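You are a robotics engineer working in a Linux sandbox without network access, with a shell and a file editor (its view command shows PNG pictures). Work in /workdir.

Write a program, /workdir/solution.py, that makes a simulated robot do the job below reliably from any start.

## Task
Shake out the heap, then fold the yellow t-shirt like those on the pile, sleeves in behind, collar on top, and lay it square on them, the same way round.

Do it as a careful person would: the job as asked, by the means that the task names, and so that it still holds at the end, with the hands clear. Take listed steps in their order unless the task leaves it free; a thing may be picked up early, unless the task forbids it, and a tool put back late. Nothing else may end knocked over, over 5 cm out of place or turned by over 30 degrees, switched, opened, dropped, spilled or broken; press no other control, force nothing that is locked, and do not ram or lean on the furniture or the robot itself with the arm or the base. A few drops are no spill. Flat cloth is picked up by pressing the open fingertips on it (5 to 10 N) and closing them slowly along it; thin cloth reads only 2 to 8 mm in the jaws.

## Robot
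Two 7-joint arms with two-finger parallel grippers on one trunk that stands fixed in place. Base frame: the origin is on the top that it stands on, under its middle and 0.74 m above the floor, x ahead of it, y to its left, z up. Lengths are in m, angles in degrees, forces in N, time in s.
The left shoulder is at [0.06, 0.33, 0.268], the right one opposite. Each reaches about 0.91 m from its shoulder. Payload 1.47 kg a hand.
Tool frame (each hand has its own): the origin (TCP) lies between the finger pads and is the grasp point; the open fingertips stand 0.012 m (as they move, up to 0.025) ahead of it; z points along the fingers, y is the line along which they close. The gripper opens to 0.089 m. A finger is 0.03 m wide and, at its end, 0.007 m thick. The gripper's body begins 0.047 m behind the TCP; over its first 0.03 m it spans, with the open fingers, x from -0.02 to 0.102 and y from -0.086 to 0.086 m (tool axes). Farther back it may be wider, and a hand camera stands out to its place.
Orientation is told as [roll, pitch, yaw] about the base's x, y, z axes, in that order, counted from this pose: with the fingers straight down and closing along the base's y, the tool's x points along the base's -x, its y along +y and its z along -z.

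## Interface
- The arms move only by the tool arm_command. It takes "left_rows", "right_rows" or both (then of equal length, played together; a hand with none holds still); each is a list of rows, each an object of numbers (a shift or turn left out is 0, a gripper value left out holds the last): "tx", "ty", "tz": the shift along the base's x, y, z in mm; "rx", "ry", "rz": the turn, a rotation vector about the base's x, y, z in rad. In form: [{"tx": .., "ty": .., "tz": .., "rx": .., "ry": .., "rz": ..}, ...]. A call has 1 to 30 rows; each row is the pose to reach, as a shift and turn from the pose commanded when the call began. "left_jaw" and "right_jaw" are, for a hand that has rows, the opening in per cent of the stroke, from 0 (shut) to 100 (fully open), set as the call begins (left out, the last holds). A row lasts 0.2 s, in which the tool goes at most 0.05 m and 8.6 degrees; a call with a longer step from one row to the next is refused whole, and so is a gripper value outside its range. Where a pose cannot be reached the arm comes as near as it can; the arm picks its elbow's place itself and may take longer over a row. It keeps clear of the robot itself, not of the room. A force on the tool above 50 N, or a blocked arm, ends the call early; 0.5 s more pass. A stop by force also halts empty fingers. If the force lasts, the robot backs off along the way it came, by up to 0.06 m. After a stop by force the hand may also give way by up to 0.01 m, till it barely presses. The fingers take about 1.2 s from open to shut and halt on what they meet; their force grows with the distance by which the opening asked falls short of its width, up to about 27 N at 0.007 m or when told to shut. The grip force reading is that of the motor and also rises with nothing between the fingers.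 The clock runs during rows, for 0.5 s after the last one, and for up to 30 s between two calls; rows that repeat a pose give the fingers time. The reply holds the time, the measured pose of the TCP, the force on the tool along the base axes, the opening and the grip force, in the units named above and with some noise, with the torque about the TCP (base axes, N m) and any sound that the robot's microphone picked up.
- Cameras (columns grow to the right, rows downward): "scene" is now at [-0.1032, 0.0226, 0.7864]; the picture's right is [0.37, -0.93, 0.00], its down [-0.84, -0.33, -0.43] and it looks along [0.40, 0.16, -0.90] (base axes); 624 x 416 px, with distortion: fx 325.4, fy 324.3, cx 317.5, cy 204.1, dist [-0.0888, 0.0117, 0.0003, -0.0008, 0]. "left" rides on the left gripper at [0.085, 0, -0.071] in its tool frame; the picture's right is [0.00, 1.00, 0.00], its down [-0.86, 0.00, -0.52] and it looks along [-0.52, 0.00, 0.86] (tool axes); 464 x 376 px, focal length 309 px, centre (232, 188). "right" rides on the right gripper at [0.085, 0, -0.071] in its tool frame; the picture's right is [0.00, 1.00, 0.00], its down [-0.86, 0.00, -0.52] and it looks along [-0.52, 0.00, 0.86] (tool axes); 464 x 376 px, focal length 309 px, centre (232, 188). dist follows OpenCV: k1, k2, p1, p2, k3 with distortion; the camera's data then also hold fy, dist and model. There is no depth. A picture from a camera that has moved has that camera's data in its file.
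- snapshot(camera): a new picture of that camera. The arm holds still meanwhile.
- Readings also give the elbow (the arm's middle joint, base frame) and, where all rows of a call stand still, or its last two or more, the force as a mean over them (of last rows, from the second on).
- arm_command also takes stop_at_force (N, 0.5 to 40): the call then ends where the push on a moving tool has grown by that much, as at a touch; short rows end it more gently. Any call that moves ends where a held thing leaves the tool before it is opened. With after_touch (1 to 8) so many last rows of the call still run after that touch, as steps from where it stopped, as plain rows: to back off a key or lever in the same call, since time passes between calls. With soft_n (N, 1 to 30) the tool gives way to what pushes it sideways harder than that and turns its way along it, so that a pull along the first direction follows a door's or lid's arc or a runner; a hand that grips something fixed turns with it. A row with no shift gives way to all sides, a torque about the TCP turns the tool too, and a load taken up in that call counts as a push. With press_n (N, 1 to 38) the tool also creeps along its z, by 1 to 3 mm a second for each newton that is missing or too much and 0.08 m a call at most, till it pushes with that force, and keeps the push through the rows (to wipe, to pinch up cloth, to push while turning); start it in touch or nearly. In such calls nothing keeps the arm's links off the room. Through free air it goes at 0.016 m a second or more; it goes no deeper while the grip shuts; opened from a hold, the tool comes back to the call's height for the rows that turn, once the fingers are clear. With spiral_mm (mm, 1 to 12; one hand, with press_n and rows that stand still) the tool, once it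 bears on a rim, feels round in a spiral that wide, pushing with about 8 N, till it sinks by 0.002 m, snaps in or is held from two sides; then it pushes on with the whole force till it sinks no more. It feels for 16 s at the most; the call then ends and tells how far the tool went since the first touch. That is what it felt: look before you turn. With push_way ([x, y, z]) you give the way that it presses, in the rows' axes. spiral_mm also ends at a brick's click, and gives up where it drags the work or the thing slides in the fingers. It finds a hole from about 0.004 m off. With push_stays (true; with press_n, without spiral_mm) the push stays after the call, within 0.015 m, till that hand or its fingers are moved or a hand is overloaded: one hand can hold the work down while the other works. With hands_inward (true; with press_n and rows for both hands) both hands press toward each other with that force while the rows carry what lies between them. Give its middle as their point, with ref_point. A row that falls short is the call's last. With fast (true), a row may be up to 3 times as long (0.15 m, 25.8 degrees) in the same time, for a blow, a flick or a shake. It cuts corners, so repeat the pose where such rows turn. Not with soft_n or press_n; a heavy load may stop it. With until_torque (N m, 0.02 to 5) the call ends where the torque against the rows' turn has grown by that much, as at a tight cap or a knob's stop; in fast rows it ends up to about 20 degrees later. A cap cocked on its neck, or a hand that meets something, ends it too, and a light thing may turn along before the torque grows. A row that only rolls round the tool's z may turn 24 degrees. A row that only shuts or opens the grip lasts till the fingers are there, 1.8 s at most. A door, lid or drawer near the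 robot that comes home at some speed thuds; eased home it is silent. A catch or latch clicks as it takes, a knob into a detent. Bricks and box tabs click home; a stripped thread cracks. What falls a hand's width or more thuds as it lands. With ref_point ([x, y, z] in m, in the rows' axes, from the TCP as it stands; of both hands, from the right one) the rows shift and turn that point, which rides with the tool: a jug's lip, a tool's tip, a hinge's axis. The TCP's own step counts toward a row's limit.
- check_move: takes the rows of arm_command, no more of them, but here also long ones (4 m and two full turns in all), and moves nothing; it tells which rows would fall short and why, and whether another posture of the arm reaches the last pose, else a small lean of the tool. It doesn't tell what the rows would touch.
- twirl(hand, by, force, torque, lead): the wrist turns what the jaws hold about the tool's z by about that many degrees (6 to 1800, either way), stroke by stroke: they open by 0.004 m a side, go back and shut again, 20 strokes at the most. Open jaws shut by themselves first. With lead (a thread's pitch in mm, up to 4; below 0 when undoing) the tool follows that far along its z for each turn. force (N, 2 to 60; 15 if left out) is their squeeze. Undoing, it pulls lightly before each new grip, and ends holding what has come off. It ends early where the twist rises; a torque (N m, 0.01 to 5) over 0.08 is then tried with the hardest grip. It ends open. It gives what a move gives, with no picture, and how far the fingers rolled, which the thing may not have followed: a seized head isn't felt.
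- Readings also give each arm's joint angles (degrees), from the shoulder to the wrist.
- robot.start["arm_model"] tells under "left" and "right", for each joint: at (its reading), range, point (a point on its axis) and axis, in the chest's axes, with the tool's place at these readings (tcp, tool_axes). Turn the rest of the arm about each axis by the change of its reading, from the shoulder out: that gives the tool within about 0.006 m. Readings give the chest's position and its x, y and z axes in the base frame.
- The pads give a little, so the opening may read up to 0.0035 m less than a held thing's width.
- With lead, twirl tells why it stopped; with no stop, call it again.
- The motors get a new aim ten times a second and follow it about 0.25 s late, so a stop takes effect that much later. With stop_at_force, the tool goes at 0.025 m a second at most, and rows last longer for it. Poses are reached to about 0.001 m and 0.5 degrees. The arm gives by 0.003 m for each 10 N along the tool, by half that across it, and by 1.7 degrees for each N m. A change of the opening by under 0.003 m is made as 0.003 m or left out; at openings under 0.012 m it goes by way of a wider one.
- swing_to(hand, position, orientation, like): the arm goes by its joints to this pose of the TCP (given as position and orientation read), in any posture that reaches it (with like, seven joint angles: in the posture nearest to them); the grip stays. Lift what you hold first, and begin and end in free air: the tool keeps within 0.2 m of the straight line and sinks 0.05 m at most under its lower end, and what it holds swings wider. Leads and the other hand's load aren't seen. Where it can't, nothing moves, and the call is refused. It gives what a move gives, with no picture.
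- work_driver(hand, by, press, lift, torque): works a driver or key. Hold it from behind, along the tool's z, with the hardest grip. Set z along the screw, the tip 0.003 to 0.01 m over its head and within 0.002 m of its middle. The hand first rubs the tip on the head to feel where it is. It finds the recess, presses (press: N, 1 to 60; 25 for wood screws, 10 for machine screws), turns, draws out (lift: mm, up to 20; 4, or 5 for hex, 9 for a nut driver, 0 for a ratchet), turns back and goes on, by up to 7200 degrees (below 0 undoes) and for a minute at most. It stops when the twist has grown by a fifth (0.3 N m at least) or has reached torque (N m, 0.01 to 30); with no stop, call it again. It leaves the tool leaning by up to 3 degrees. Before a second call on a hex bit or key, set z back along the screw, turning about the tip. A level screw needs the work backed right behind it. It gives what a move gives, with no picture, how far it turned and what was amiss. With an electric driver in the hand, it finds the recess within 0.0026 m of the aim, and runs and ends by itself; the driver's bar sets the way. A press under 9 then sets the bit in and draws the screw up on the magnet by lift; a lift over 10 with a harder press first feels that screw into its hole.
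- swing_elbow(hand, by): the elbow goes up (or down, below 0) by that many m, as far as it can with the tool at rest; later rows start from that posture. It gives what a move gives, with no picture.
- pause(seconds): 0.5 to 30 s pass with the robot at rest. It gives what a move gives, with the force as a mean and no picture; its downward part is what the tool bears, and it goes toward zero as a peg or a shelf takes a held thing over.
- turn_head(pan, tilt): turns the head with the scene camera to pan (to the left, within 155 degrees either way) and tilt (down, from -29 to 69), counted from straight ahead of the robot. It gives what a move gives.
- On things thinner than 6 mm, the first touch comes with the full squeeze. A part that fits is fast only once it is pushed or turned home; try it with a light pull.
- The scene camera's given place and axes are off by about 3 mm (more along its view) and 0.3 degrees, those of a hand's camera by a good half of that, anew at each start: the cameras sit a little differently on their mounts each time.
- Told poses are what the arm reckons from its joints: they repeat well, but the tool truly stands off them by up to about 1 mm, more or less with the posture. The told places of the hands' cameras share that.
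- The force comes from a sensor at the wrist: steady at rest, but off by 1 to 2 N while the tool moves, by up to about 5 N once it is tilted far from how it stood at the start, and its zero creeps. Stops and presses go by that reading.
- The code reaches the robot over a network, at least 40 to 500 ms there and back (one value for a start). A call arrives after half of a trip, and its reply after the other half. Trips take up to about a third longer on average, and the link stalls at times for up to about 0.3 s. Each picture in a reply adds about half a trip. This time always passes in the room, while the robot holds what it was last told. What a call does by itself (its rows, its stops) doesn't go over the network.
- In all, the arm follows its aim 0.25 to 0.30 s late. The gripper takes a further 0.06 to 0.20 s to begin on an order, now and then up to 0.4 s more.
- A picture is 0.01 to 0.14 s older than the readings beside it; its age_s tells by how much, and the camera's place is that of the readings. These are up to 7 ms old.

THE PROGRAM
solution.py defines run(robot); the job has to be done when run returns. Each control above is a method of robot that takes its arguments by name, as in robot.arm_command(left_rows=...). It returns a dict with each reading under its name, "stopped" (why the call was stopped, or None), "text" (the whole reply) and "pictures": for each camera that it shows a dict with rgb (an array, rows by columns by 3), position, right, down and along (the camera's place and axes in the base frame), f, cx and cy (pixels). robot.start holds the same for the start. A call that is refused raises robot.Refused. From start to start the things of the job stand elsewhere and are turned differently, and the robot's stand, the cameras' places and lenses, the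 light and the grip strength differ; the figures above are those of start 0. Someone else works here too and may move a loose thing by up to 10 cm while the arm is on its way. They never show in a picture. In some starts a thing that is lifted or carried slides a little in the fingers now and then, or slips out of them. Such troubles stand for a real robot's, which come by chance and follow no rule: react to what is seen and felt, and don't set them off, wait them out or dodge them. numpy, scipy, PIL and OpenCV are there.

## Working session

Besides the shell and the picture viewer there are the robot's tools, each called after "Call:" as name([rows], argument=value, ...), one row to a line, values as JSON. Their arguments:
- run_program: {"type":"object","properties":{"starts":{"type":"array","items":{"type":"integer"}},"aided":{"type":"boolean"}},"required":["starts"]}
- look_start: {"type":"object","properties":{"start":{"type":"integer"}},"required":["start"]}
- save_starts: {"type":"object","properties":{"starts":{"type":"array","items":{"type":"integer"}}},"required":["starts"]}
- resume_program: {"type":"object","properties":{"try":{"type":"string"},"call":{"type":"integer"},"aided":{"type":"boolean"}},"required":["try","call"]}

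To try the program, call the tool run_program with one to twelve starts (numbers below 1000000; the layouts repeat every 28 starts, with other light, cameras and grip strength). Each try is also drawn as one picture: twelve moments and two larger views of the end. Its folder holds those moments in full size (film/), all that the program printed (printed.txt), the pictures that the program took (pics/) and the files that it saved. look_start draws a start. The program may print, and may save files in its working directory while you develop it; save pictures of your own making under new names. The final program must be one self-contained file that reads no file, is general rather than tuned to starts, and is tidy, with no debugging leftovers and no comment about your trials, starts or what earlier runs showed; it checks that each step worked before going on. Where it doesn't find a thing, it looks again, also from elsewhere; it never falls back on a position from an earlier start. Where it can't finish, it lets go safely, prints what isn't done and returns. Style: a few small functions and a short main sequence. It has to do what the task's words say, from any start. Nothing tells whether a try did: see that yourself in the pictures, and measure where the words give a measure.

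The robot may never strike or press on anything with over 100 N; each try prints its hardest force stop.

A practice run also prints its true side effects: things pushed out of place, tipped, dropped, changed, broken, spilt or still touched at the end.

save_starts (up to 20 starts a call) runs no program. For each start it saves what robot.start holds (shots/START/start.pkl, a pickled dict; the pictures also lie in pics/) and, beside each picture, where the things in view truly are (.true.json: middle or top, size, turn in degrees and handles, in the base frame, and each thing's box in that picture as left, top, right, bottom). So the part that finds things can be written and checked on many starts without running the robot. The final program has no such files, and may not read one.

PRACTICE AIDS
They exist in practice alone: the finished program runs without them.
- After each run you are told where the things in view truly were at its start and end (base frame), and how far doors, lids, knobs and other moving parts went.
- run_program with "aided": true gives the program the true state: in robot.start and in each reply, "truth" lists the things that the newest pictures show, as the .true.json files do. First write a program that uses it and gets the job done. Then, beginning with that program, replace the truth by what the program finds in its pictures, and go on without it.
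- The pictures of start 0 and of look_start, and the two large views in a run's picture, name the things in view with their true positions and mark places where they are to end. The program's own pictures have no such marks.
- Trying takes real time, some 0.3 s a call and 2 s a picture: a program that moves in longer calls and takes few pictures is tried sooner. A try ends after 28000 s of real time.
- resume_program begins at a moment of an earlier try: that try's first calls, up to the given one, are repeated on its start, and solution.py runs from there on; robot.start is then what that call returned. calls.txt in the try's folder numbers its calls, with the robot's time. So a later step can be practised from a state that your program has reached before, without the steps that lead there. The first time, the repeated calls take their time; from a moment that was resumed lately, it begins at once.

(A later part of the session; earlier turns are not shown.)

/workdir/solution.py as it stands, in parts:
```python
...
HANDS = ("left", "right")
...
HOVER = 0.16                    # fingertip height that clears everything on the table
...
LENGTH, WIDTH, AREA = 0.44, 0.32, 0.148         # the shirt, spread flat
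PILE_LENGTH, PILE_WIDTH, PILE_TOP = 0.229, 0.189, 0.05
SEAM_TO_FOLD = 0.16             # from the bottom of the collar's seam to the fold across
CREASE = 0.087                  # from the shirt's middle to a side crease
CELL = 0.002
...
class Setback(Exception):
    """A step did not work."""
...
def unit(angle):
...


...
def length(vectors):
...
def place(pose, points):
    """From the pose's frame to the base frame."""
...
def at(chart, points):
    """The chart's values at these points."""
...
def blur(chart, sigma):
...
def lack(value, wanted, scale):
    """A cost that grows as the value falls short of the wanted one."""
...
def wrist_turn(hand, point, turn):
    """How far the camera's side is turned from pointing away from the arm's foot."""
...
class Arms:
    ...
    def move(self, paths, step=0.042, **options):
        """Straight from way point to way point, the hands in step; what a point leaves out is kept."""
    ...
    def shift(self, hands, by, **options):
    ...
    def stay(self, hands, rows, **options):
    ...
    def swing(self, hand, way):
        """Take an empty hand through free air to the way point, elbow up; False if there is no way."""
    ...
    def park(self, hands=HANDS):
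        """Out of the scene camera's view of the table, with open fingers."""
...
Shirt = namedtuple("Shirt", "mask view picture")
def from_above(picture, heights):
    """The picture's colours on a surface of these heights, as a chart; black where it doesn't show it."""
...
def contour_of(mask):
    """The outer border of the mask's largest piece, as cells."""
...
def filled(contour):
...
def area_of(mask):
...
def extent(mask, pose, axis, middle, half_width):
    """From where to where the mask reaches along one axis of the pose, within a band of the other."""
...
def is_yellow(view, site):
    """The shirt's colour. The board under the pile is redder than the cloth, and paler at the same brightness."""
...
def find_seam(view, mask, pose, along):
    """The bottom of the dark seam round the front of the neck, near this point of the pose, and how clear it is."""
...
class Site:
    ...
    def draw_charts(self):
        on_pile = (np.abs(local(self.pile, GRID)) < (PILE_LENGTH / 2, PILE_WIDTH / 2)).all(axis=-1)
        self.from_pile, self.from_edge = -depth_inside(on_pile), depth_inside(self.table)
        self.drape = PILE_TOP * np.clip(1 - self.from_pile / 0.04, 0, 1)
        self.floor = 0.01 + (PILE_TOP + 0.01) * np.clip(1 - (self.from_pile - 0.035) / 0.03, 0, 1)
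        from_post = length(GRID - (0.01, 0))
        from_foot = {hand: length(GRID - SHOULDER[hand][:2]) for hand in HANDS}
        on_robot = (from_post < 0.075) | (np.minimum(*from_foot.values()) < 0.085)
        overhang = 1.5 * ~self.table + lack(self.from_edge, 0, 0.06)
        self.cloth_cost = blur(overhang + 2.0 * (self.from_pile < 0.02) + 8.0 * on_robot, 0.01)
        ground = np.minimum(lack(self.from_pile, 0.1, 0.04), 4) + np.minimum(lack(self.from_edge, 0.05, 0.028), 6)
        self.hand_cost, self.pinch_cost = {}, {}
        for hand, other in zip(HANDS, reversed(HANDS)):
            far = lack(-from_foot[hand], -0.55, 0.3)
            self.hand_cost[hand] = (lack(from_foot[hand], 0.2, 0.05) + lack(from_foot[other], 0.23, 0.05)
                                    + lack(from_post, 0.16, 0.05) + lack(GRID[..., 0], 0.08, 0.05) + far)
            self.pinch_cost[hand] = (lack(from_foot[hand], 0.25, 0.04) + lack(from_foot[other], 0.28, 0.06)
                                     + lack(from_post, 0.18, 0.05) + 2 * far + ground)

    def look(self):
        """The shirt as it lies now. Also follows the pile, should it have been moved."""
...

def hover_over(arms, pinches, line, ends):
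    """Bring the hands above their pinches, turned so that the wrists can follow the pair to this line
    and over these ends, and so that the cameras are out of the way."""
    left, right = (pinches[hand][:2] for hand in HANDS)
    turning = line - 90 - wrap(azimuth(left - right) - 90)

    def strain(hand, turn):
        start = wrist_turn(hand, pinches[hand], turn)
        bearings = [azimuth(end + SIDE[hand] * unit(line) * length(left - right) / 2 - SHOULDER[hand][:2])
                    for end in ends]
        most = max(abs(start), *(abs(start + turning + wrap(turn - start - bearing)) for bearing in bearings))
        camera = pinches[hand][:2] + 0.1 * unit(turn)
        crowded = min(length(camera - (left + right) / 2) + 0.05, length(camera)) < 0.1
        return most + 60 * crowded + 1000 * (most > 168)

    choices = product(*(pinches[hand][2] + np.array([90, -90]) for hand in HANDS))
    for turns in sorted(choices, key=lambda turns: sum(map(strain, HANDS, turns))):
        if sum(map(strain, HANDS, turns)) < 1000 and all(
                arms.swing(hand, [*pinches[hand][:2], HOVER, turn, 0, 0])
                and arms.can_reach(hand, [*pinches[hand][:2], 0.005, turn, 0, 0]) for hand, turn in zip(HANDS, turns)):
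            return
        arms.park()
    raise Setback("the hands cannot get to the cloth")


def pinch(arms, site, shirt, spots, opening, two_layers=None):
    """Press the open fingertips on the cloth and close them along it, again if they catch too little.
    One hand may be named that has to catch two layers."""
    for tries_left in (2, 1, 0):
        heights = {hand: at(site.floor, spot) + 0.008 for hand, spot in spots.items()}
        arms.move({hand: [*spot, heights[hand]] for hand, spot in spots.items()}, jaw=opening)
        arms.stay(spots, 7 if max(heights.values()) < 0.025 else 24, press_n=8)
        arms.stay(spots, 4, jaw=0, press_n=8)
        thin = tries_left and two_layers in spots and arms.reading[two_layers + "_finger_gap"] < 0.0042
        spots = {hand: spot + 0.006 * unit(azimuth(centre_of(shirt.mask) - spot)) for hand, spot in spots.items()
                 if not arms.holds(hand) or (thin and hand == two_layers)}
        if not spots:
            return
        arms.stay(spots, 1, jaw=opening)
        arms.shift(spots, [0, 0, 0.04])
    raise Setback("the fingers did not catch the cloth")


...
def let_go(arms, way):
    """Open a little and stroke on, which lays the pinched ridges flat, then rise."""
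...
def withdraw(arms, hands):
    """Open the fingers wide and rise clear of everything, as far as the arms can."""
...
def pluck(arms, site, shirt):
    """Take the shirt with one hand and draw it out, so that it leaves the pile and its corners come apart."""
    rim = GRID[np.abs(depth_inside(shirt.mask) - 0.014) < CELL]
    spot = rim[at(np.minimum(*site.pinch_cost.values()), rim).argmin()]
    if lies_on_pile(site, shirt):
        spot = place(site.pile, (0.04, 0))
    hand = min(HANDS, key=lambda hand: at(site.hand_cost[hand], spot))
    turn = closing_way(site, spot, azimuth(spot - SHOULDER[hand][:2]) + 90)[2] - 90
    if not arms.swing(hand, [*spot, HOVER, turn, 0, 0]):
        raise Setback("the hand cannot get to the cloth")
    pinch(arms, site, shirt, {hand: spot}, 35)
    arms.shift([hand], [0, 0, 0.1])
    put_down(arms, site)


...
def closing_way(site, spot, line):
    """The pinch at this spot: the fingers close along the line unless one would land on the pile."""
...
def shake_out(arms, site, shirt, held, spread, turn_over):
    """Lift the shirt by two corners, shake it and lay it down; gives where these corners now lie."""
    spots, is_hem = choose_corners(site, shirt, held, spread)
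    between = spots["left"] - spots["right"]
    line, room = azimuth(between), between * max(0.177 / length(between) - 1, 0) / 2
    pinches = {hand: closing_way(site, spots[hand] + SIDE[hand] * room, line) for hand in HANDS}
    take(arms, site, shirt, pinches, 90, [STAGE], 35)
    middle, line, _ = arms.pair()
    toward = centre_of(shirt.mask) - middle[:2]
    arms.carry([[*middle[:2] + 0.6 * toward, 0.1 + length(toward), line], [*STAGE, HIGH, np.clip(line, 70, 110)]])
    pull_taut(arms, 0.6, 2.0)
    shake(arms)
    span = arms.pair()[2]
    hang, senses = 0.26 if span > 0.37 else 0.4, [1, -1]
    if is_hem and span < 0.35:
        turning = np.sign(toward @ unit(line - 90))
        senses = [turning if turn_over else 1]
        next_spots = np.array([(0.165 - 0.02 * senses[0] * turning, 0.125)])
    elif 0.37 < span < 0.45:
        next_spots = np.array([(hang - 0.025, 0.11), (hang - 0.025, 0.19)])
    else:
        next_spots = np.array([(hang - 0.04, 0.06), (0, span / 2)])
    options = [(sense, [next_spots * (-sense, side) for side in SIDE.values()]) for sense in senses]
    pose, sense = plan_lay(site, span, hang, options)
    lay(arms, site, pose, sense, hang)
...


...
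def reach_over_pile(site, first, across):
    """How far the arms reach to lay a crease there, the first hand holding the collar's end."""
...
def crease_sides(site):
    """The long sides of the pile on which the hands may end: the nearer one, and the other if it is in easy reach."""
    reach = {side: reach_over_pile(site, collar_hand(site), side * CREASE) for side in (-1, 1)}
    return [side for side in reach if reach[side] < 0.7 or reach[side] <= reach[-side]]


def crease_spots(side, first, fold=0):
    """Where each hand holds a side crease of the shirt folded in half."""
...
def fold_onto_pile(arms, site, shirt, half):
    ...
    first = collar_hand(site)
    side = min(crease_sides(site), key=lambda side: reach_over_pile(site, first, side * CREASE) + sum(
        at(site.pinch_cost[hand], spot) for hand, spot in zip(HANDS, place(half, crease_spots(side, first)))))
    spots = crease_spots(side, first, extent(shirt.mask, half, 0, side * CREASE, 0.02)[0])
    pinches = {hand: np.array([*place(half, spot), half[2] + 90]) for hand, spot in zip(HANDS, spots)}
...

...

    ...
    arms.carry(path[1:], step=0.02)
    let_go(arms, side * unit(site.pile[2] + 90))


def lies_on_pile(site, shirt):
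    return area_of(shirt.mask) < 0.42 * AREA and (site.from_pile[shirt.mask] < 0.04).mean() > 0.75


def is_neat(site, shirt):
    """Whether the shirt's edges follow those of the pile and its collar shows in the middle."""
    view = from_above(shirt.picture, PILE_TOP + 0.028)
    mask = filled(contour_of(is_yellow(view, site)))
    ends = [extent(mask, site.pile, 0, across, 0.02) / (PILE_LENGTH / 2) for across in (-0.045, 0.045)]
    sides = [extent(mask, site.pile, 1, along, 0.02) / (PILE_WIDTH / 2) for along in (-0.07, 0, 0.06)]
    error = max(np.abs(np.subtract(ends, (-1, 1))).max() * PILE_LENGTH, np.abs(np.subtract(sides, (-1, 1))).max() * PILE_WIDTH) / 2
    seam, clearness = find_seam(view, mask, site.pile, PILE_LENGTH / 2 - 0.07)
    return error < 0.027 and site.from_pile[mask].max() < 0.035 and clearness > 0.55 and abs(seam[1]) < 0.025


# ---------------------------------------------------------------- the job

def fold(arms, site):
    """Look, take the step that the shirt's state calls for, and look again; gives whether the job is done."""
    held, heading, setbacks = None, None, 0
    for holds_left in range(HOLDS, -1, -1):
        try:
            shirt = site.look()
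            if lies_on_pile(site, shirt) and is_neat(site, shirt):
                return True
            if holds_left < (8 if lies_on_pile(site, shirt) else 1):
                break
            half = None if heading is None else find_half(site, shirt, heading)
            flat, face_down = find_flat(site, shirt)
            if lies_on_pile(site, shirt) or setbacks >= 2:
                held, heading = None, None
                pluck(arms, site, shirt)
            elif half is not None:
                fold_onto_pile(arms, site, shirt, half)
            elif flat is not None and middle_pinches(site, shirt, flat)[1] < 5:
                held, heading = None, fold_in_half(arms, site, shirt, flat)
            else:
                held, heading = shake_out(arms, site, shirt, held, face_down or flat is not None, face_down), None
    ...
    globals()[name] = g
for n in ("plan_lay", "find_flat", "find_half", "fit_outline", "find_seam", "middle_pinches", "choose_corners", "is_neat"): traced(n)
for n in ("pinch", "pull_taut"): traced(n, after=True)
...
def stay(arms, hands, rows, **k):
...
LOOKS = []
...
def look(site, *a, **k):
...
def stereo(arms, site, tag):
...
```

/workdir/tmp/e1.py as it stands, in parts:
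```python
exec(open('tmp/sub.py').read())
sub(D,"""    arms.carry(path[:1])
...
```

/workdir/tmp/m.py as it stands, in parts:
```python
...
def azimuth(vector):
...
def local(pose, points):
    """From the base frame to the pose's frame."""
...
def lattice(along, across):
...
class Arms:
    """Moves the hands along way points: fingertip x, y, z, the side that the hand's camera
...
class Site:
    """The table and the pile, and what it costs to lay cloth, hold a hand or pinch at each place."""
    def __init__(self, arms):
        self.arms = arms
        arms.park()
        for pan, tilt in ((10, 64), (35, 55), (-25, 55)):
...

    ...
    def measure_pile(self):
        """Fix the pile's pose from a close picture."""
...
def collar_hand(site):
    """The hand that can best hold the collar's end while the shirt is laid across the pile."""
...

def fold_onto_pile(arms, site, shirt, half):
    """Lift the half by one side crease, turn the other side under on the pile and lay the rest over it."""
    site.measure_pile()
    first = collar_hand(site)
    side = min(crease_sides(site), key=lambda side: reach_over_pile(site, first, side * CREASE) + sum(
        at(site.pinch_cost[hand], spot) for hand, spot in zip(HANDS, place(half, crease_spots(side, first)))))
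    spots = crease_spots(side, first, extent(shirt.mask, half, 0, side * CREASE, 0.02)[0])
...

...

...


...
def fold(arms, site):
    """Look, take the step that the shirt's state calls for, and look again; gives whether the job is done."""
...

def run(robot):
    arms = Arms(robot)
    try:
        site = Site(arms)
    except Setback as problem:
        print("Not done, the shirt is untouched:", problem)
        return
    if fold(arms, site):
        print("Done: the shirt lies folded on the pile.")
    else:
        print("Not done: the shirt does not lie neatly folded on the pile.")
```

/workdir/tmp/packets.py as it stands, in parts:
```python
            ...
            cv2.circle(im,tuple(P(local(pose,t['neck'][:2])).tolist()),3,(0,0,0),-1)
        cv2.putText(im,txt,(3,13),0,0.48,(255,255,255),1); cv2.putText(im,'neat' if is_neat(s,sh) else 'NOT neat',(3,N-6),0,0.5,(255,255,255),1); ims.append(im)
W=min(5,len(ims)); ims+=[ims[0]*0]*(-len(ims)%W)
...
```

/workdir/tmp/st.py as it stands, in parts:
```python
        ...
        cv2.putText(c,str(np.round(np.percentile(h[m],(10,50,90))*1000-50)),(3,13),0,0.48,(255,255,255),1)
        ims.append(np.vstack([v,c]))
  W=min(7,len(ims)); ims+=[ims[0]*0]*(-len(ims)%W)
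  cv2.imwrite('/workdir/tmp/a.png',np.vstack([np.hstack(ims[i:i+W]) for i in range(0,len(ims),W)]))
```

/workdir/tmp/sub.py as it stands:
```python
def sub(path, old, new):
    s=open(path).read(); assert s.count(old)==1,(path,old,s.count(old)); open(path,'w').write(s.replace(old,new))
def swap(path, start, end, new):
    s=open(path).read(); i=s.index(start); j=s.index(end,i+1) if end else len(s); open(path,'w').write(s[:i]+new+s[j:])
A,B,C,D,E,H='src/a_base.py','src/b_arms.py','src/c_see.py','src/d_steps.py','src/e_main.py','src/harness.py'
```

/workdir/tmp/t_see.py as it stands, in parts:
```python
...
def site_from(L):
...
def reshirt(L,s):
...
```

```bash
cd /workdir && cat > tmp/e2.py <<'EOF'
exec(open('tmp/sub.py').read())
sub(A,"""SEAM_TO_FOLD =""","""BOARD_WIDTH = 0.22
SEAM_TO_FOLD =""")
sub(C,"""lack(from_foot[other], 0.28, 0.06)
                                     + lack(from_post, 0.18, 0.05) + 2 * far + ground)""",
"""lack(from_foot[other], 0.28, 0.06)
                                     + lack(from_foot[other], 0.255, 0.02).clip(max=4)
                                     + lack(from_post, 0.18, 0.05) + 2 * far + ground)""")
sub(D,"""def pinch(arms, site, shirt""",'''def bring_hand(arms, site, spot, turns):
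    """Bring the better placed hand above the spot, with its camera toward one of these sides; gives that hand."""
    for hand in sorted(HANDS, key=lambda hand: at(site.hand_cost[hand], spot)):
        for turn in sorted(turns, key=lambda turn: abs(wrist_turn(hand, spot, turn))):
            if arms.swing(hand, [*spot, HOVER, turn, 0, 0]):
                return hand
    raise Setback("no hand can get there")


def pinch(arms, site, shirt''')
sub(D,"""    hover_over(arms, pinches, line, ends)
    site.check""","""    arms.stay(HANDS, 1, jaw=opening)
    hover_over(arms, pinches, line, ends)
    site.check""")
swap(D,"    hand = min(HANDS, key=lambda hand: at(site.hand_cost[hand], spot))\n    turn = closing_way","    pinch(arms, site, shirt, {hand: spot}, 35)",
"""    hand = bring_hand(arms, site, spot, closing_way(site, spot, 90)[2] + np.array([90, -90]))
""")
sub(D,"max(0.177 / length(between)","max(0.183 / length(between)")
sub(D,"reach[side] < 0.7 or","reach[side] < 0.72 or")
sub(D,"""    side = min(crease_sides(site), key=lambda side: reach_over_pile(site, first, side * CREASE) + sum(
        at(site.pinch_cost[hand], spot) for hand, spot in zip(HANDS, place(half, crease_spots(side, first)))))
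""","""    side = min((-1, 1), key=lambda side: lack(-reach_over_pile(site, first, side * CREASE), -0.62, 0.1) + sum(
        at(site.pinch_cost[hand], spot) for hand, spot in zip(HANDS, place(half, crease_spots(side, first)))))
""")
swap(D,"""    let_go(arms, side * unit(site.pile[2] + 90))""",None,'''    let_go(arms, side * unit(site.pile[2] + 90))
    arms.park()
    pat_flat(arms, site, -side)


def pat_flat(arms, site, side):
    """Press down the crease that was turned under, which stands higher than the pinched one."""
    spots = place(site.pile, [(-0.015, side * 0.068), (-0.05, side * 0.064)])
    hand = bring_hand(arms, site, spots[0], site.pile[2] + np.array([90, -90]))
    for spot in spots:
        arms.move({hand: [[*spot, PILE_TOP + 0.065], [*spot, PILE_TOP + 0.015]]}, jaw=60)
        arms.stay([hand], 7, press_n=7)
        arms.shift([hand], [0, 0, 0.055])
    withdraw(arms, [hand])


# ---------------------------------------------------------------- finishing

def lies_on_pile(site, shirt):
    return area_of(shirt.mask) < 0.42 * AREA and (site.from_pile[shirt.mask] < 0.04).mean() > 0.75


def as_packet(site, shirt):
    """The shirt seen at the height at which it lies on the pile."""
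    view = from_above(shirt.picture, PILE_TOP + 0.018)
    return Shirt(filled(contour_of(is_yellow(view, site))), view, shirt.picture)


def jutting(site, packet):
    """Where on the packet's long sides cloth sticks out most, in the pile's frame, and by how much."""
    alongs = np.arange(-0.095, 0.08, 0.006)
    edges = np.array([extent(packet.mask, site.pile, 1, along, 0.004) for along in alongs])
    beyond = np.abs(edges) - np.median(np.abs(edges), axis=0).clip(max=PILE_WIDTH / 2 + 0.01)
    row, column = np.unravel_index(blur(beyond, CELL * 0.4).argmax(), beyond.shape)
    return np.array([alongs[row], edges[row, column]]), beyond[row, column]


def tuck_in(arms, site, along, across):
    """Nudge cloth that sticks out there back over the pile with the closed fingers."""
    start, end = place(site.pile, [(along, across + np.sign(across) * 0.028), (along, np.sign(across) * 0.088)])
    hand = bring_hand(arms, site, start, site.pile[2] + np.array([0, 180]))
    arms.stay([hand], 1, jaw=0)
    arms.move({hand: [*start, PILE_TOP + 0.006]})
    arms.move({hand: [[*end, PILE_TOP + 0.006], [*start, PILE_TOP + 0.006]]}, step=0.01)
    arms.move({hand: [*start, HOVER]})
    withdraw(arms, [hand])


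def is_neat(site, packet):
    """Whether the packet's edges follow those of the pile and its collar shows in the middle."""
    ends = [extent(packet.mask, site.pile, 0, across, 0.02) for across in (-0.045, 0.045)]
    sides = [extent(packet.mask, site.pile, 1, along, 0.02) for along in (-0.07, 0, 0.06)]
    error = max(np.abs(np.multiply(edges, (-1, 1)) - size / 2).max()
                for edges, size in ((ends, PILE_LENGTH), (sides, PILE_WIDTH)))
    seam, clearness = find_seam(packet.view, packet.mask, site.pile, PILE_LENGTH / 2 - 0.07)
    return (error < 0.025 and site.from_pile[packet.mask].max() < 0.027 and jutting(site, packet)[1] < 0.018
            and clearness > 0.55 and abs(seam[1]) < 0.025)


def square_up(arms, site, shirt):
    """Tuck in what sticks out of the shirt on the pile; gives whether it then lies neatly."""
    for _ in range(3):
        point, by = jutting(site, as_packet(site, shirt))
        if not 0.008 < by < 0.04:
            break
        tuck_in(arms, site, *point)
        shirt = site.look()
    return is_neat(site, as_packet(site, shirt))
''')
sub(E,"lies_on_pile(site, shirt) and is_neat(site, shirt)","lies_on_pile(site, shirt) and square_up(arms, site, shirt)")
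sub(H,'"choose_corners", "is_neat")','"choose_corners", "is_neat", "jutting")')
EOF
python3 tmp/e2.py
cat > src/exp4.py <<'EOF'
_pat, _sq = pat_flat, square_up
def pat_flat(arms, site, side):
    arms.stay(HANDS, 1, jaw=100); stereo(arms, site, "laid"); _pat(arms, site, side); arms.park(); stereo(arms, site, "pat")
def square_up(arms, site, shirt):
    n = len(LOOKS); r = _sq(arms, site, shirt)
    if len(LOOKS) > n: stereo(arms, site, "tuck%d" % (len(LOOKS) - n))
    return r
EOF
cat >> tmp/build.sh <<'EOF'
[ "$1" = with ] && cat src/{a_base,b_arms,c_see,d_steps,e_main,harness,stereo,$2,devrun}.py > solution.py && python3 -m py_compile solution.py
true
EOF
bash tmp/build.sh with exp4
sed -i "s/'neat' if is_neat(s,sh) else 'NOT neat'/('neat' if is_neat(s,as_packet(s,sh)) else 'NOT neat')+' jut %.3f'%jutting(s,as_packet(s,sh))[1]/" tmp/packets.py
cat > tmp/t_jut.py <<'EOF'
import sys; sys.path.insert(0,'/workdir/tmp')
from t_see import *
for pat in sys.argv[1:]:
  for d in sorted(glob.glob('/workdir/runs/'+pat)):
    for i,L in enumerate(pickle.load(open(d+'/looks.pkl','rb'))):
        s=site_from(L); sh=reshirt(L,s)
        if lies_on_pile(s,sh): p=as_packet(s,sh); j=jutting(s,p); print(d[-12:],i,np.round(j[0],3),'%.3f'%j[1],is_neat(s,p))
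EOF
python3 tmp/t_jut.py '026_*' '027_*'; python3 tmp/fake.py 3 2>&1 | tail -3; python3 - <<'EOF'
import sys; sys.path.insert(0,'/workdir/tmp')
import draw_lay as D
print(D.L['16'])
EOF
```

```text
1052 solution.py
026_start280 4 [-0.059 -0.098] 0.004 True
026_start282 4 [0.055 0.091] 0.003 True
026_start284 4 [-0.059 -0.104] 0.003 True
026_start286 4 [-0.071 -0.115] 0.017 True
026_start287 4 [ 0.037 -0.1  ] 0.002 True
026_start288 4 [0.013 0.1  ] 0.004 True
026_start290 4 [ 0.025 -0.11 ] 0.005 True
026_start291 4 [-0.077 -0.112] 0.012 True
026_start293 4 [ 0.079 -0.103] 0.005 True
026_start294 4 [0.055 0.089] 0.005 True
026_start295 4 [0.043 0.094] 0.001 True
027_start286 0 [-0.059 -0.104] 0.006 True
027_start286 1 [0.073 0.094] 0.004 True
Not done: the shirt does not lie neatly folded on the pile.
{'table': [0.3290503139875255, 0.15836845796463977, 1.5662901940619274], 'board': [0.504, 0.465, 92.0], 'pile': [0.511, 0.462, 93.0], 'heap': [0.48, 0.184]}
```

```bash
cd /workdir && cat > tmp/e3.py <<'EOF'
exec(open('tmp/sub.py').read())
sub(D,"jutting(site, packet)[1] < 0.018","jutting(site, packet)[1] < 0.014")
sub(D,"0.008 < by < 0.04","0.007 < by < 0.04")
sub(C,"""        self.arms = arms
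        arms.park()""","""        self.arms, self.slid = arms, 0.0
        arms.park()""")
sub(D,'''def fold_onto_pile(arms, site, shirt, half):''','''def slide_pile(arms, site, by):
    """Push the board sideways with the open fingertips."""
    way = np.sign(by) * unit(site.pile[2] + 90)
    start, before = site.pile[:2] - way * (BOARD_WIDTH / 2 + 0.045), site.pile
    hand = bring_hand(arms, site, start, [azimuth(-way)])
    arms.move({hand: [*start, -0.009]}, jaw=100, step=0.03)
    arms.shift([hand], [*way * (abs(by) + 0.03), 0], step=0.01)
    arms.shift([hand], [*-way * 0.03, 0])
    withdraw(arms, [hand])
    arms.park()
    site.pile = before + [*way * abs(by), 0]
    site.measure_pile()
    site.slid += local(before, site.pile[:2])[1]


def bring_pile_in_reach(arms, site, shirt):
    """Draw the pile nearer if an arm cannot reach its far side and no cloth lies in the way."""
    reach = {side: reach_over_pile(site, collar_hand(site), side * CREASE) for side in (-1, 1)}
    near, excess = min(reach, key=reach.get), max(reach.values()) - 0.84
    by = near * min(1.1 * excess, 0.13)
    swept = place(site.pile, lattice(np.linspace(-0.14, 0.14, 15), np.linspace(0, by + near * 0.13, 15)))
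    if excess > 0.03 and not at(shirt.mask, swept).any():
        slide_pile(arms, site, by)


def fold_onto_pile(arms, site, shirt, half):''')
sub(D,"""    site.measure_pile()
    first = collar_hand(site)
""","""    site.measure_pile()
    bring_pile_in_reach(arms, site, shirt)
    first = collar_hand(site)
""")
swap(E,"def run(robot):",None,'''def run(robot):
    arms = Arms(robot)
    try:
        site = Site(arms)
        done = fold(arms, site)
        if abs(site.slid) > 0.015:
            slide_pile(arms, site, -site.slid)
            done = done and is_neat(site, as_packet(site, site.look()))
        print("Done: the shirt lies folded on the pile." if done else "Not done: the shirt is not neatly on the pile.")
    except Setback as problem:
        withdraw(arms, HANDS)
        print("Not done:", problem)
''')
EOF
python3 tmp/e3.py; bash tmp/build.sh with exp4; python3 tmp/fake.py 16 2>&1 | tail -3
```

```text
1095 solution.py
Not done: the shirt is not neatly on the pile.
```

Call:
run_program(starts=[296,309,299,302,306,304,305,312,314,315,319,297], aided=true)

```text
start 296: the program ran to its end; ended at 358 s after 182 calls; force stops 0; side effects: none; picture: runs/030_start296/film.png
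truly, at the start (base frame, m): yellow t-shirt middle [0.48, 0.184, 0.028], its own corners (two of the hem, then the upper outer ends) [[0.545, 0.172, 0.002], [0.508, 0.256, 0.002], [0.475, 0.28, 0.001], [0.532, 0.106, 0.001]], the middle of its top edge [0.379, 0.194, 0.002], 20% lying open; folded red t-shirt middle [0.511, 0.462, 0.039], turned 93.0 degrees; folded blue t-shirt middle [0.498, 0.467, 0.018], turned 91.0 degrees; bamboo board middle [0.504, 0.465, 0.004], turned 92.0 degrees
truly, at the end (base frame, m): yellow t-shirt middle [0.509, 0.457, 0.061], its own corners (two of the hem, then the upper outer ends) [[0.426, 0.436, 0.051], [0.416, 0.496, 0.051], [0.501, 0.425, 0.05], [0.467, 0.483, 0.058]], the middle of its top edge [0.395, 0.447, 0.051], 29% lying open
Trying again: something was moved
Done: the shirt lies folded on the pile.

start 309: the program ran to its end; ended at 325 s after 141 calls; force stops 0; side effects: none; picture: runs/030_start309/film.png
truly, at the start (base frame, m): yellow t-shirt middle [0.229, 0.05, 0.028], its own corners (two of the hem, then the upper outer ends) [[0.268, -0.002, 0.002], [0.298, 0.085, 0.002], [0.29, 0.125, 0.001], [0.214, -0.042, 0.001]], the middle of its top edge [0.162, 0.127, 0.002], 21% lying open; folded red t-shirt middle [0.495, 0.1, 0.039], turned 44.0 degrees; folded blue t-shirt middle [0.495, 0.114, 0.018], turned 41.0 degrees; bamboo board middle [0.493, 0.107, 0.004], turned 42.0 degrees
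truly, at the end (base frame, m): yellow t-shirt middle [0.493, 0.096, 0.061], its own corners (two of the hem, then the upper outer ends) [[0.399, 0.141, 0.055], [0.459, 0.159, 0.056], [0.435, 0.091, 0.059], [0.497, 0.118, 0.05]], the middle of its top edge [0.422, 0.184, 0.054], 29% lying open
Done: the shirt lies folded on the pile.

start 299: the program ran to its end; ended at 310 s after 141 calls; force stops 0; side effects: none; picture: runs/030_start299/film.png
truly, at the start (base frame, m): yellow t-shirt middle [0.131, 0.019, 0.028], its own corners (two of the hem, then the upper outer ends) [[0.184, -0.021, 0.002], [0.189, 0.071, 0.002], [0.17, 0.107, 0.001], [0.143, -0.074, 0.001]], the middle of its top edge [0.046, 0.074, 0.002], 21% lying open; folded red t-shirt middle [0.361, 0.139, 0.039], turned 37.0 degrees; folded blue t-shirt middle [0.365, 0.156, 0.018], turned 35.0 degrees; bamboo board middle [0.359, 0.146, 0.004], turned 36.0 degrees
truly, at the end (base frame, m): yellow t-shirt middle [0.365, 0.13, 0.061], its own corners (two of the hem, then the upper outer ends) [[0.315, 0.175, 0.051], [0.335, 0.211, 0.054], [0.313, 0.132, 0.06], [0.37, 0.149, 0.051]], the middle of its top edge [0.3, 0.228, 0.051], 30% lying open
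Done: the shirt lies folded on the pile.

start 302: the program ran to its end; ended at 296 s after 140 calls; force stops 0; side effects: none; picture: runs/030_start302/film.png
truly, at the start (base frame, m): yellow t-shirt middle [0.255, -0.014, 0.028], its own corners (two of the hem, then the upper outer ends) [[0.292, -0.068, 0.002], [0.325, 0.017, 0.002], [0.319, 0.058, 0.001], [0.237, -0.106, 0.001]], the middle of its top edge [0.19, 0.065, 0.002], 21% lying open; folded red t-shirt middle [0.464, 0.116, 0.039], turned 23.0 degrees; folded blue t-shirt middle [0.465, 0.125, 0.018], turned 20.0 degrees; bamboo board middle [0.464, 0.124, 0.004], turned 22.0 degrees
truly, at the end (base frame, m): yellow t-shirt middle [0.463, 0.115, 0.063], its own corners (two of the hem, then the upper outer ends) [[0.429, 0.175, 0.051], [0.47, 0.184, 0.056], [0.405, 0.121, 0.062], [0.462, 0.147, 0.051]], the middle of its top edge [0.428, 0.231, 0.047], 29% lying open
Done: the shirt lies folded on the pile.

start 306: the program ran to its end; ended at 298 s after 142 calls; force stops 0; side effects: none; picture: runs/030_start306/film.png
truly, at the start (base frame, m): yellow t-shirt middle [0.214, -0.011, 0.028], its own corners (two of the hem, then the upper outer ends) [[0.243, -0.069, 0.002], [0.288, 0.011, 0.002], [0.288, 0.051, 0.003], [0.183, -0.099, 0.001]], the middle of its top edge [0.161, 0.077, 0.002], 21% lying open; folded red t-shirt middle [0.355, 0.147, 0.039], turned 51.0 degrees; folded blue t-shirt middle [0.347, 0.159, 0.018], turned 49.0 degrees; bamboo board middle [0.352, 0.154, 0.004], turned 50.0 degrees
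truly, at the end (base frame, m): yellow t-shirt middle [0.363, 0.144, 0.062], its own corners (two of the hem, then the upper outer ends) [[0.329, 0.184, 0.051], [0.369, 0.226, 0.059], [0.312, 0.139, 0.059], [0.351, 0.17, 0.051]], the middle of its top edge [0.268, 0.224, 0.052], 31% lying open
Done: the shirt lies folded on the pile.

start 304: the program ran to its end; ended at 307 s after 141 calls; force stops 0; side effects: none; picture: runs/030_start304/film.png
truly, at the start (base frame, m): yellow t-shirt middle [0.315, 0.013, 0.028], its own corners (two of the hem, then the upper outer ends) [[0.354, -0.039, 0.002], [0.385, 0.048, 0.002], [0.377, 0.088, 0.001], [0.3, -0.079, 0.001]], the middle of its top edge [0.248, 0.09, 0.002], 21% lying open; folded red t-shirt middle [0.453, 0.214, 0.039], turned 45.0 degrees; folded blue t-shirt middle [0.452, 0.228, 0.018], turned 42.0 degrees; bamboo board middle [0.451, 0.221, 0.004], turned 43.0 degrees
truly, at the end (base frame, m): yellow t-shirt middle [0.455, 0.212, 0.061], its own corners (two of the hem, then the upper outer ends) [[0.388, 0.251, 0.063], [0.411, 0.295, 0.051], [0.45, 0.187, 0.051], [0.418, 0.251, 0.069]], the middle of its top edge [0.38, 0.297, 0.051], 29% lying open
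Done: the shirt lies folded on the pile.

start 305: the program ran to its end; ended at 284 s after 142 calls; force stops 0; side effects: none; picture: runs/030_start305/film.png
truly, at the start (base frame, m): yellow t-shirt middle [0.187, 0.019, 0.028], its own corners (two of the hem, then the upper outer ends) [[0.23, -0.03, 0.002], [0.254, 0.058, 0.002], [0.243, 0.098, 0.001], [0.179, -0.074, 0.001]], the middle of its top edge [0.115, 0.092, 0.002], 20% lying open; folded red t-shirt middle [0.441, 0.168, 0.039], turned 71.0 degrees; folded blue t-shirt middle [0.436, 0.181, 0.018], turned 68.0 degrees; bamboo board middle [0.436, 0.174, 0.004], turned 70.0 degrees
truly, at the end (base frame, m): yellow t-shirt middle [0.444, 0.164, 0.06], its own corners (two of the hem, then the upper outer ends) [[0.352, 0.165, 0.051], [0.374, 0.226, 0.051], [0.416, 0.151, 0.05], [0.442, 0.201, 0.056]], the middle of its top edge [0.335, 0.194, 0.053], 30% lying open
Done: the shirt lies folded on the pile.

start 312: the program ran to its end; ended at 269 s after 142 calls; force stops 0; side effects: none; picture: runs/030_start312/film.png
truly, at the start (base frame, m): yellow t-shirt middle [0.184, 0.061, 0.028], its own corners (two of the hem, then the upper outer ends) [[0.225, 0.01, 0.002], [0.253, 0.097, 0.002], [0.244, 0.137, 0.001], [0.172, -0.032, 0.001]], the middle of its top edge [0.115, 0.136, 0.002], 20% lying open; folded red t-shirt middle [0.481, 0.177, 0.039], turned 25.0 degrees; folded blue t-shirt middle [0.483, 0.187, 0.018], turned 23.0 degrees; bamboo board middle [0.482, 0.184, 0.004], turned 24.0 degrees
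truly, at the end (base frame, m): yellow t-shirt middle [0.484, 0.18, 0.062], its own corners (two of the hem, then the upper outer ends) [[0.421, 0.25, 0.051], [0.474, 0.259, 0.055], [0.426, 0.173, 0.066], [0.487, 0.21, 0.051]], the middle of its top edge [0.449, 0.29, 0.048], 29% lying open
Done: the shirt lies folded on the pile.

start 314: the program ran to its end; ended at 311 s after 161 calls; force stops 0; side effects: none; picture: runs/030_start314/film.png
truly, at the start (base frame, m): yellow t-shirt middle [0.331, 0.049, 0.028], its own corners (two of the hem, then the upper outer ends) [[0.357, -0.011, 0.002], [0.407, 0.066, 0.002], [0.408, 0.107, 0.001], [0.296, -0.037, 0.001]], the middle of its top edge [0.284, 0.139, 0.002], 20% lying open; folded red t-shirt middle [0.569, 0.199, 0.039], turned 36.0 degrees; folded blue t-shirt middle [0.573, 0.216, 0.018], turned 34.0 degrees; bamboo board middle [0.568, 0.206, 0.004], turned 35.0 degrees
truly, at the end (base frame, m): yellow t-shirt middle [0.572, 0.188, 0.061], its own corners (two of the hem, then the upper outer ends) [[0.505, 0.261, 0.052], [0.55, 0.269, 0.051], [0.56, 0.179, 0.051], [0.576, 0.233, 0.062]], the middle of its top edge [0.501, 0.279, 0.053], 31% lying open
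Done: the shirt lies folded on the pile.

start 315: the program ran to its end; ended at 284 s after 139 calls; force stops 0; side effects: none; picture: runs/030_start315/film.png
truly, at the start (base frame, m): yellow t-shirt middle [0.327, 0.007, 0.028], its own corners (two of the hem, then the upper outer ends) [[0.361, -0.049, 0.002], [0.399, 0.035, 0.002], [0.394, 0.075, 0.005], [0.304, -0.083, 0.001]], the middle of its top edge [0.267, 0.09, 0.002], 20% lying open; folded red t-shirt middle [0.532, 0.112, 0.039], turned 55.0 degrees; folded blue t-shirt middle [0.522, 0.121, 0.018], turned 52.0 degrees; bamboo board middle [0.528, 0.118, 0.004], turned 54.0 degrees
truly, at the end (base frame, m): yellow t-shirt middle [0.537, 0.104, 0.062], its own corners (two of the hem, then the upper outer ends) [[0.459, 0.13, 0.051], [0.498, 0.166, 0.055], [0.499, 0.108, 0.05], [0.519, 0.124, 0.069]], the middle of its top edge [0.432, 0.164, 0.051], 31% lying open
Done: the shirt lies folded on the pile.

start 319: the program ran to its end; ended at 314 s after 171 calls; force stops 0; side effects: none; picture: runs/030_start319/film.png
truly, at the start (base frame, m): yellow t-shirt middle [0.187, 0.007, 0.028], its own corners (two of the hem, then the upper outer ends) [[0.193, -0.058, 0.002], [0.264, -0.001, 0.002], [0.279, 0.038, 0.001], [0.126, -0.064, 0.001]], the middle of its top edge [0.17, 0.108, 0.002], 21% lying open; folded red t-shirt middle [0.528, 0.171, 0.039], turned 43.0 degrees; folded blue t-shirt middle [0.528, 0.186, 0.018], turned 41.0 degrees; bamboo board middle [0.526, 0.179, 0.004], turned 42.0 degrees
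truly, at the end (base frame, m): yellow t-shirt middle [0.542, 0.168, 0.06], its own corners (two of the hem, then the upper outer ends) [[0.475, 0.213, 0.053], [0.504, 0.174, 0.053], [0.502, 0.186, 0.051], [0.53, 0.211, 0.057]], the middle of its top edge [0.45, 0.257, 0.05], 34% lying open
Done: the shirt lies folded on the pile.

start 297: the program ran to its end; ended at 309 s after 139 calls; force stops 0; side effects: none; picture: runs/030_start297/film.png
truly, at the start (base frame, m): yellow t-shirt middle [0.394, 0.033, 0.028], its own corners (two of the hem, then the upper outer ends) [[0.417, -0.028, 0.002], [0.47, 0.047, 0.002], [0.473, 0.088, 0.001], [0.355, -0.052, 0.001]], the middle of its top edge [0.35, 0.125, 0.002], 20% lying open; folded red t-shirt middle [0.616, 0.203, 0.039], turned 76.0 degrees; folded blue t-shirt middle [0.611, 0.215, 0.018], turned 74.0 degrees; bamboo board middle [0.611, 0.208, 0.004], turned 75.0 degrees
truly, at the end (base frame, m): yellow t-shirt middle [0.617, 0.206, 0.062], its own corners (two of the hem, then the upper outer ends) [[0.526, 0.205, 0.06], [0.545, 0.256, 0.051], [0.597, 0.186, 0.053], [0.589, 0.225, 0.069]], the middle of its top edge [0.505, 0.232, 0.049], 29% lying open
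Done: the shirt lies folded on the pile.
```

```bash
cd /workdir && python3 tmp/seq.py '030_*'; grep -h "LOOK" runs/030_start296/log.txt | cut -c1-220; python3 tmp/packets.py '030_*'; cp tmp/a.png tmp/p.png
python3 - <<'EOF'
s=open('/workdir/tmp/st.py').read()
s=s.replace("ims.append(np.vstack([v,c]))","ims.append(cv2.resize(np.vstack([v,c]) if os.environ.get('BOTH') else (cv2.putText(c,d[-3:]+' '+tag+(' %.3f'%t['top_z'] if t else ''),(3,N-5),0,0.6,(255,255,255),1)),None,fx=0.8,fy=0.8,interpolation=cv2.INTER_AREA))").replace("import sys;","import sys,os;").replace("W=min(7,","W=min(8,")
open('/workdir/tmp/st.py','w').write(s)
EOF
python3 tmp/st.py runs/030_*
```

```text
296 0:a21 S0+S1 0.43 | 1:a64 H1+H0(hem) 0.28 | 2:a87 MID | 3:a55 CREASE !something was move | 4:a55 CREASE | 5:a31 | 6:a31
297 0:a20 S0+S1 0.44 | 1:a64 H1+H0(hem) 0.28 | 2:a81 MID | 3:a52 CREASE | 4:a29
299 0:a21 S0+S1 0.44 | 1:a55 H1+H0(hem) 0.29 | 2:a82 MID | 3:a50 CREASE | 4:a30
302 0:a21 S0+S1 0.43 | 1:a58 H1+H0(hem) 0.30 | 2:a78 MID | 3:a52 CREASE | 4:a30
304 0:a20 S0+S1 0.44 | 1:a59 H1+H0(hem) 0.29 | 2:a72 MID | 3:a54 CREASE | 4:a31
305 0:a21 S0+S1 0.44 | 1:a59 H1+H0(hem) 0.29 | 2:a77 MID | 3:a50 CREASE | 4:a32
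306 0:a21 S0+S1 0.44 | 1:a56 H1+H0(hem) 0.29 | 2:a84 MID | 3:a53 CREASE | 4:a33
309 0:a21 S0+S1 0.44 | 1:a63 H1+H0(hem) 0.30 | 2:a84 MID | 3:a52 CREASE | 4:a31
312 0:a21 S0+S1 0.44 | 1:a58 H1+H0(hem) 0.30 | 2:a75 MID | 3:a51 CREASE | 4:a30
314 0:a21 S0+S1 0.43 | 1:a65 H1+H0(hem) 0.27 | 2:a83 MID | 3:a53 CREASE | 4:a33 | 5:a32
315 0:a20 S0+S1 0.41 | 1:a61 H1+H0(hem) 0.29 | 2:a76 MID | 3:a52 CREASE | 4:a31
319 0:a21 S0+S1 0.43 | 1:a64 H1+H0(hem) 0.29 | 2:a77 MID | 3:a53 CREASE | 4:a34 | 5:a34 | 6:a33
[11 21 r24] LOOK 0 area 0.21 pile [0.514, 0.46, 184.5] {'top_z': 0.073, 'lies_open': 0.2} [('red', [0.511, 0.462], 183), ('blue', [0.498, 0.467], 181), ('bamb', [0.504, 0.465], 182)]
[35 78 r347] LOOK 1 area 0.64 pile [0.514, 0.46, 184.5] {'top_z': 0.028, 'lies_open': 0.62} [('red', [0.511, 0.462], 183), ('blue', [0.498, 0.467], 181), ('bamb', [0.504, 0.465], 182)]
[61 132 r584] LOOK 2 area 0.87 pile [0.514, 0.46, 184.5] {'top_z': 0.033, 'lies_open': 0.83} [('red', [0.511, 0.462], 183), ('blue', [0.498, 0.467], 181), ('bamb', [0.504, 0.465], 182)]
[84 181 r837] LOOK 3 area 0.55 pile [0.514, 0.46, 184.5] {'top_z': 0.03, 'lies_open': 0.53} [('red', [0.511, 0.462], 183), ('blue', [0.498, 0.467], 181), ('bamb', [0.504, 0.465], 182)]
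[114 233 r932] LOOK 4 area 0.55 pile [0.526, 0.343, 185.5] {'top_z': 0.03, 'lies_open': 0.53} [('red', [0.522, 0.344], 185), ('blue', [0.508, 0.348], 182), ('bamb', [0.515, 0.347], 184)]
[169 331 r1446] LOOK 5 area 0.31 pile [0.526, 0.343, 185.5] {'top_z': 0.08, 'lies_open': 0.3} [('red', [0.522, 0.344], 185), ('blue', [0.508, 0.348], 182), ('bamb', [0.515, 0.347], 184)]
[182 358 r1487] LOOK 6 area 0.31 pile [0.515, 0.46, 185.5] {'top_z': 0.08, 'lies_open': 0.29} [('red', [0.508, 0.455], 187), ('blue', [0.494, 0.457], 184), ('bamb', [0.501, 0.458], 186)]
```

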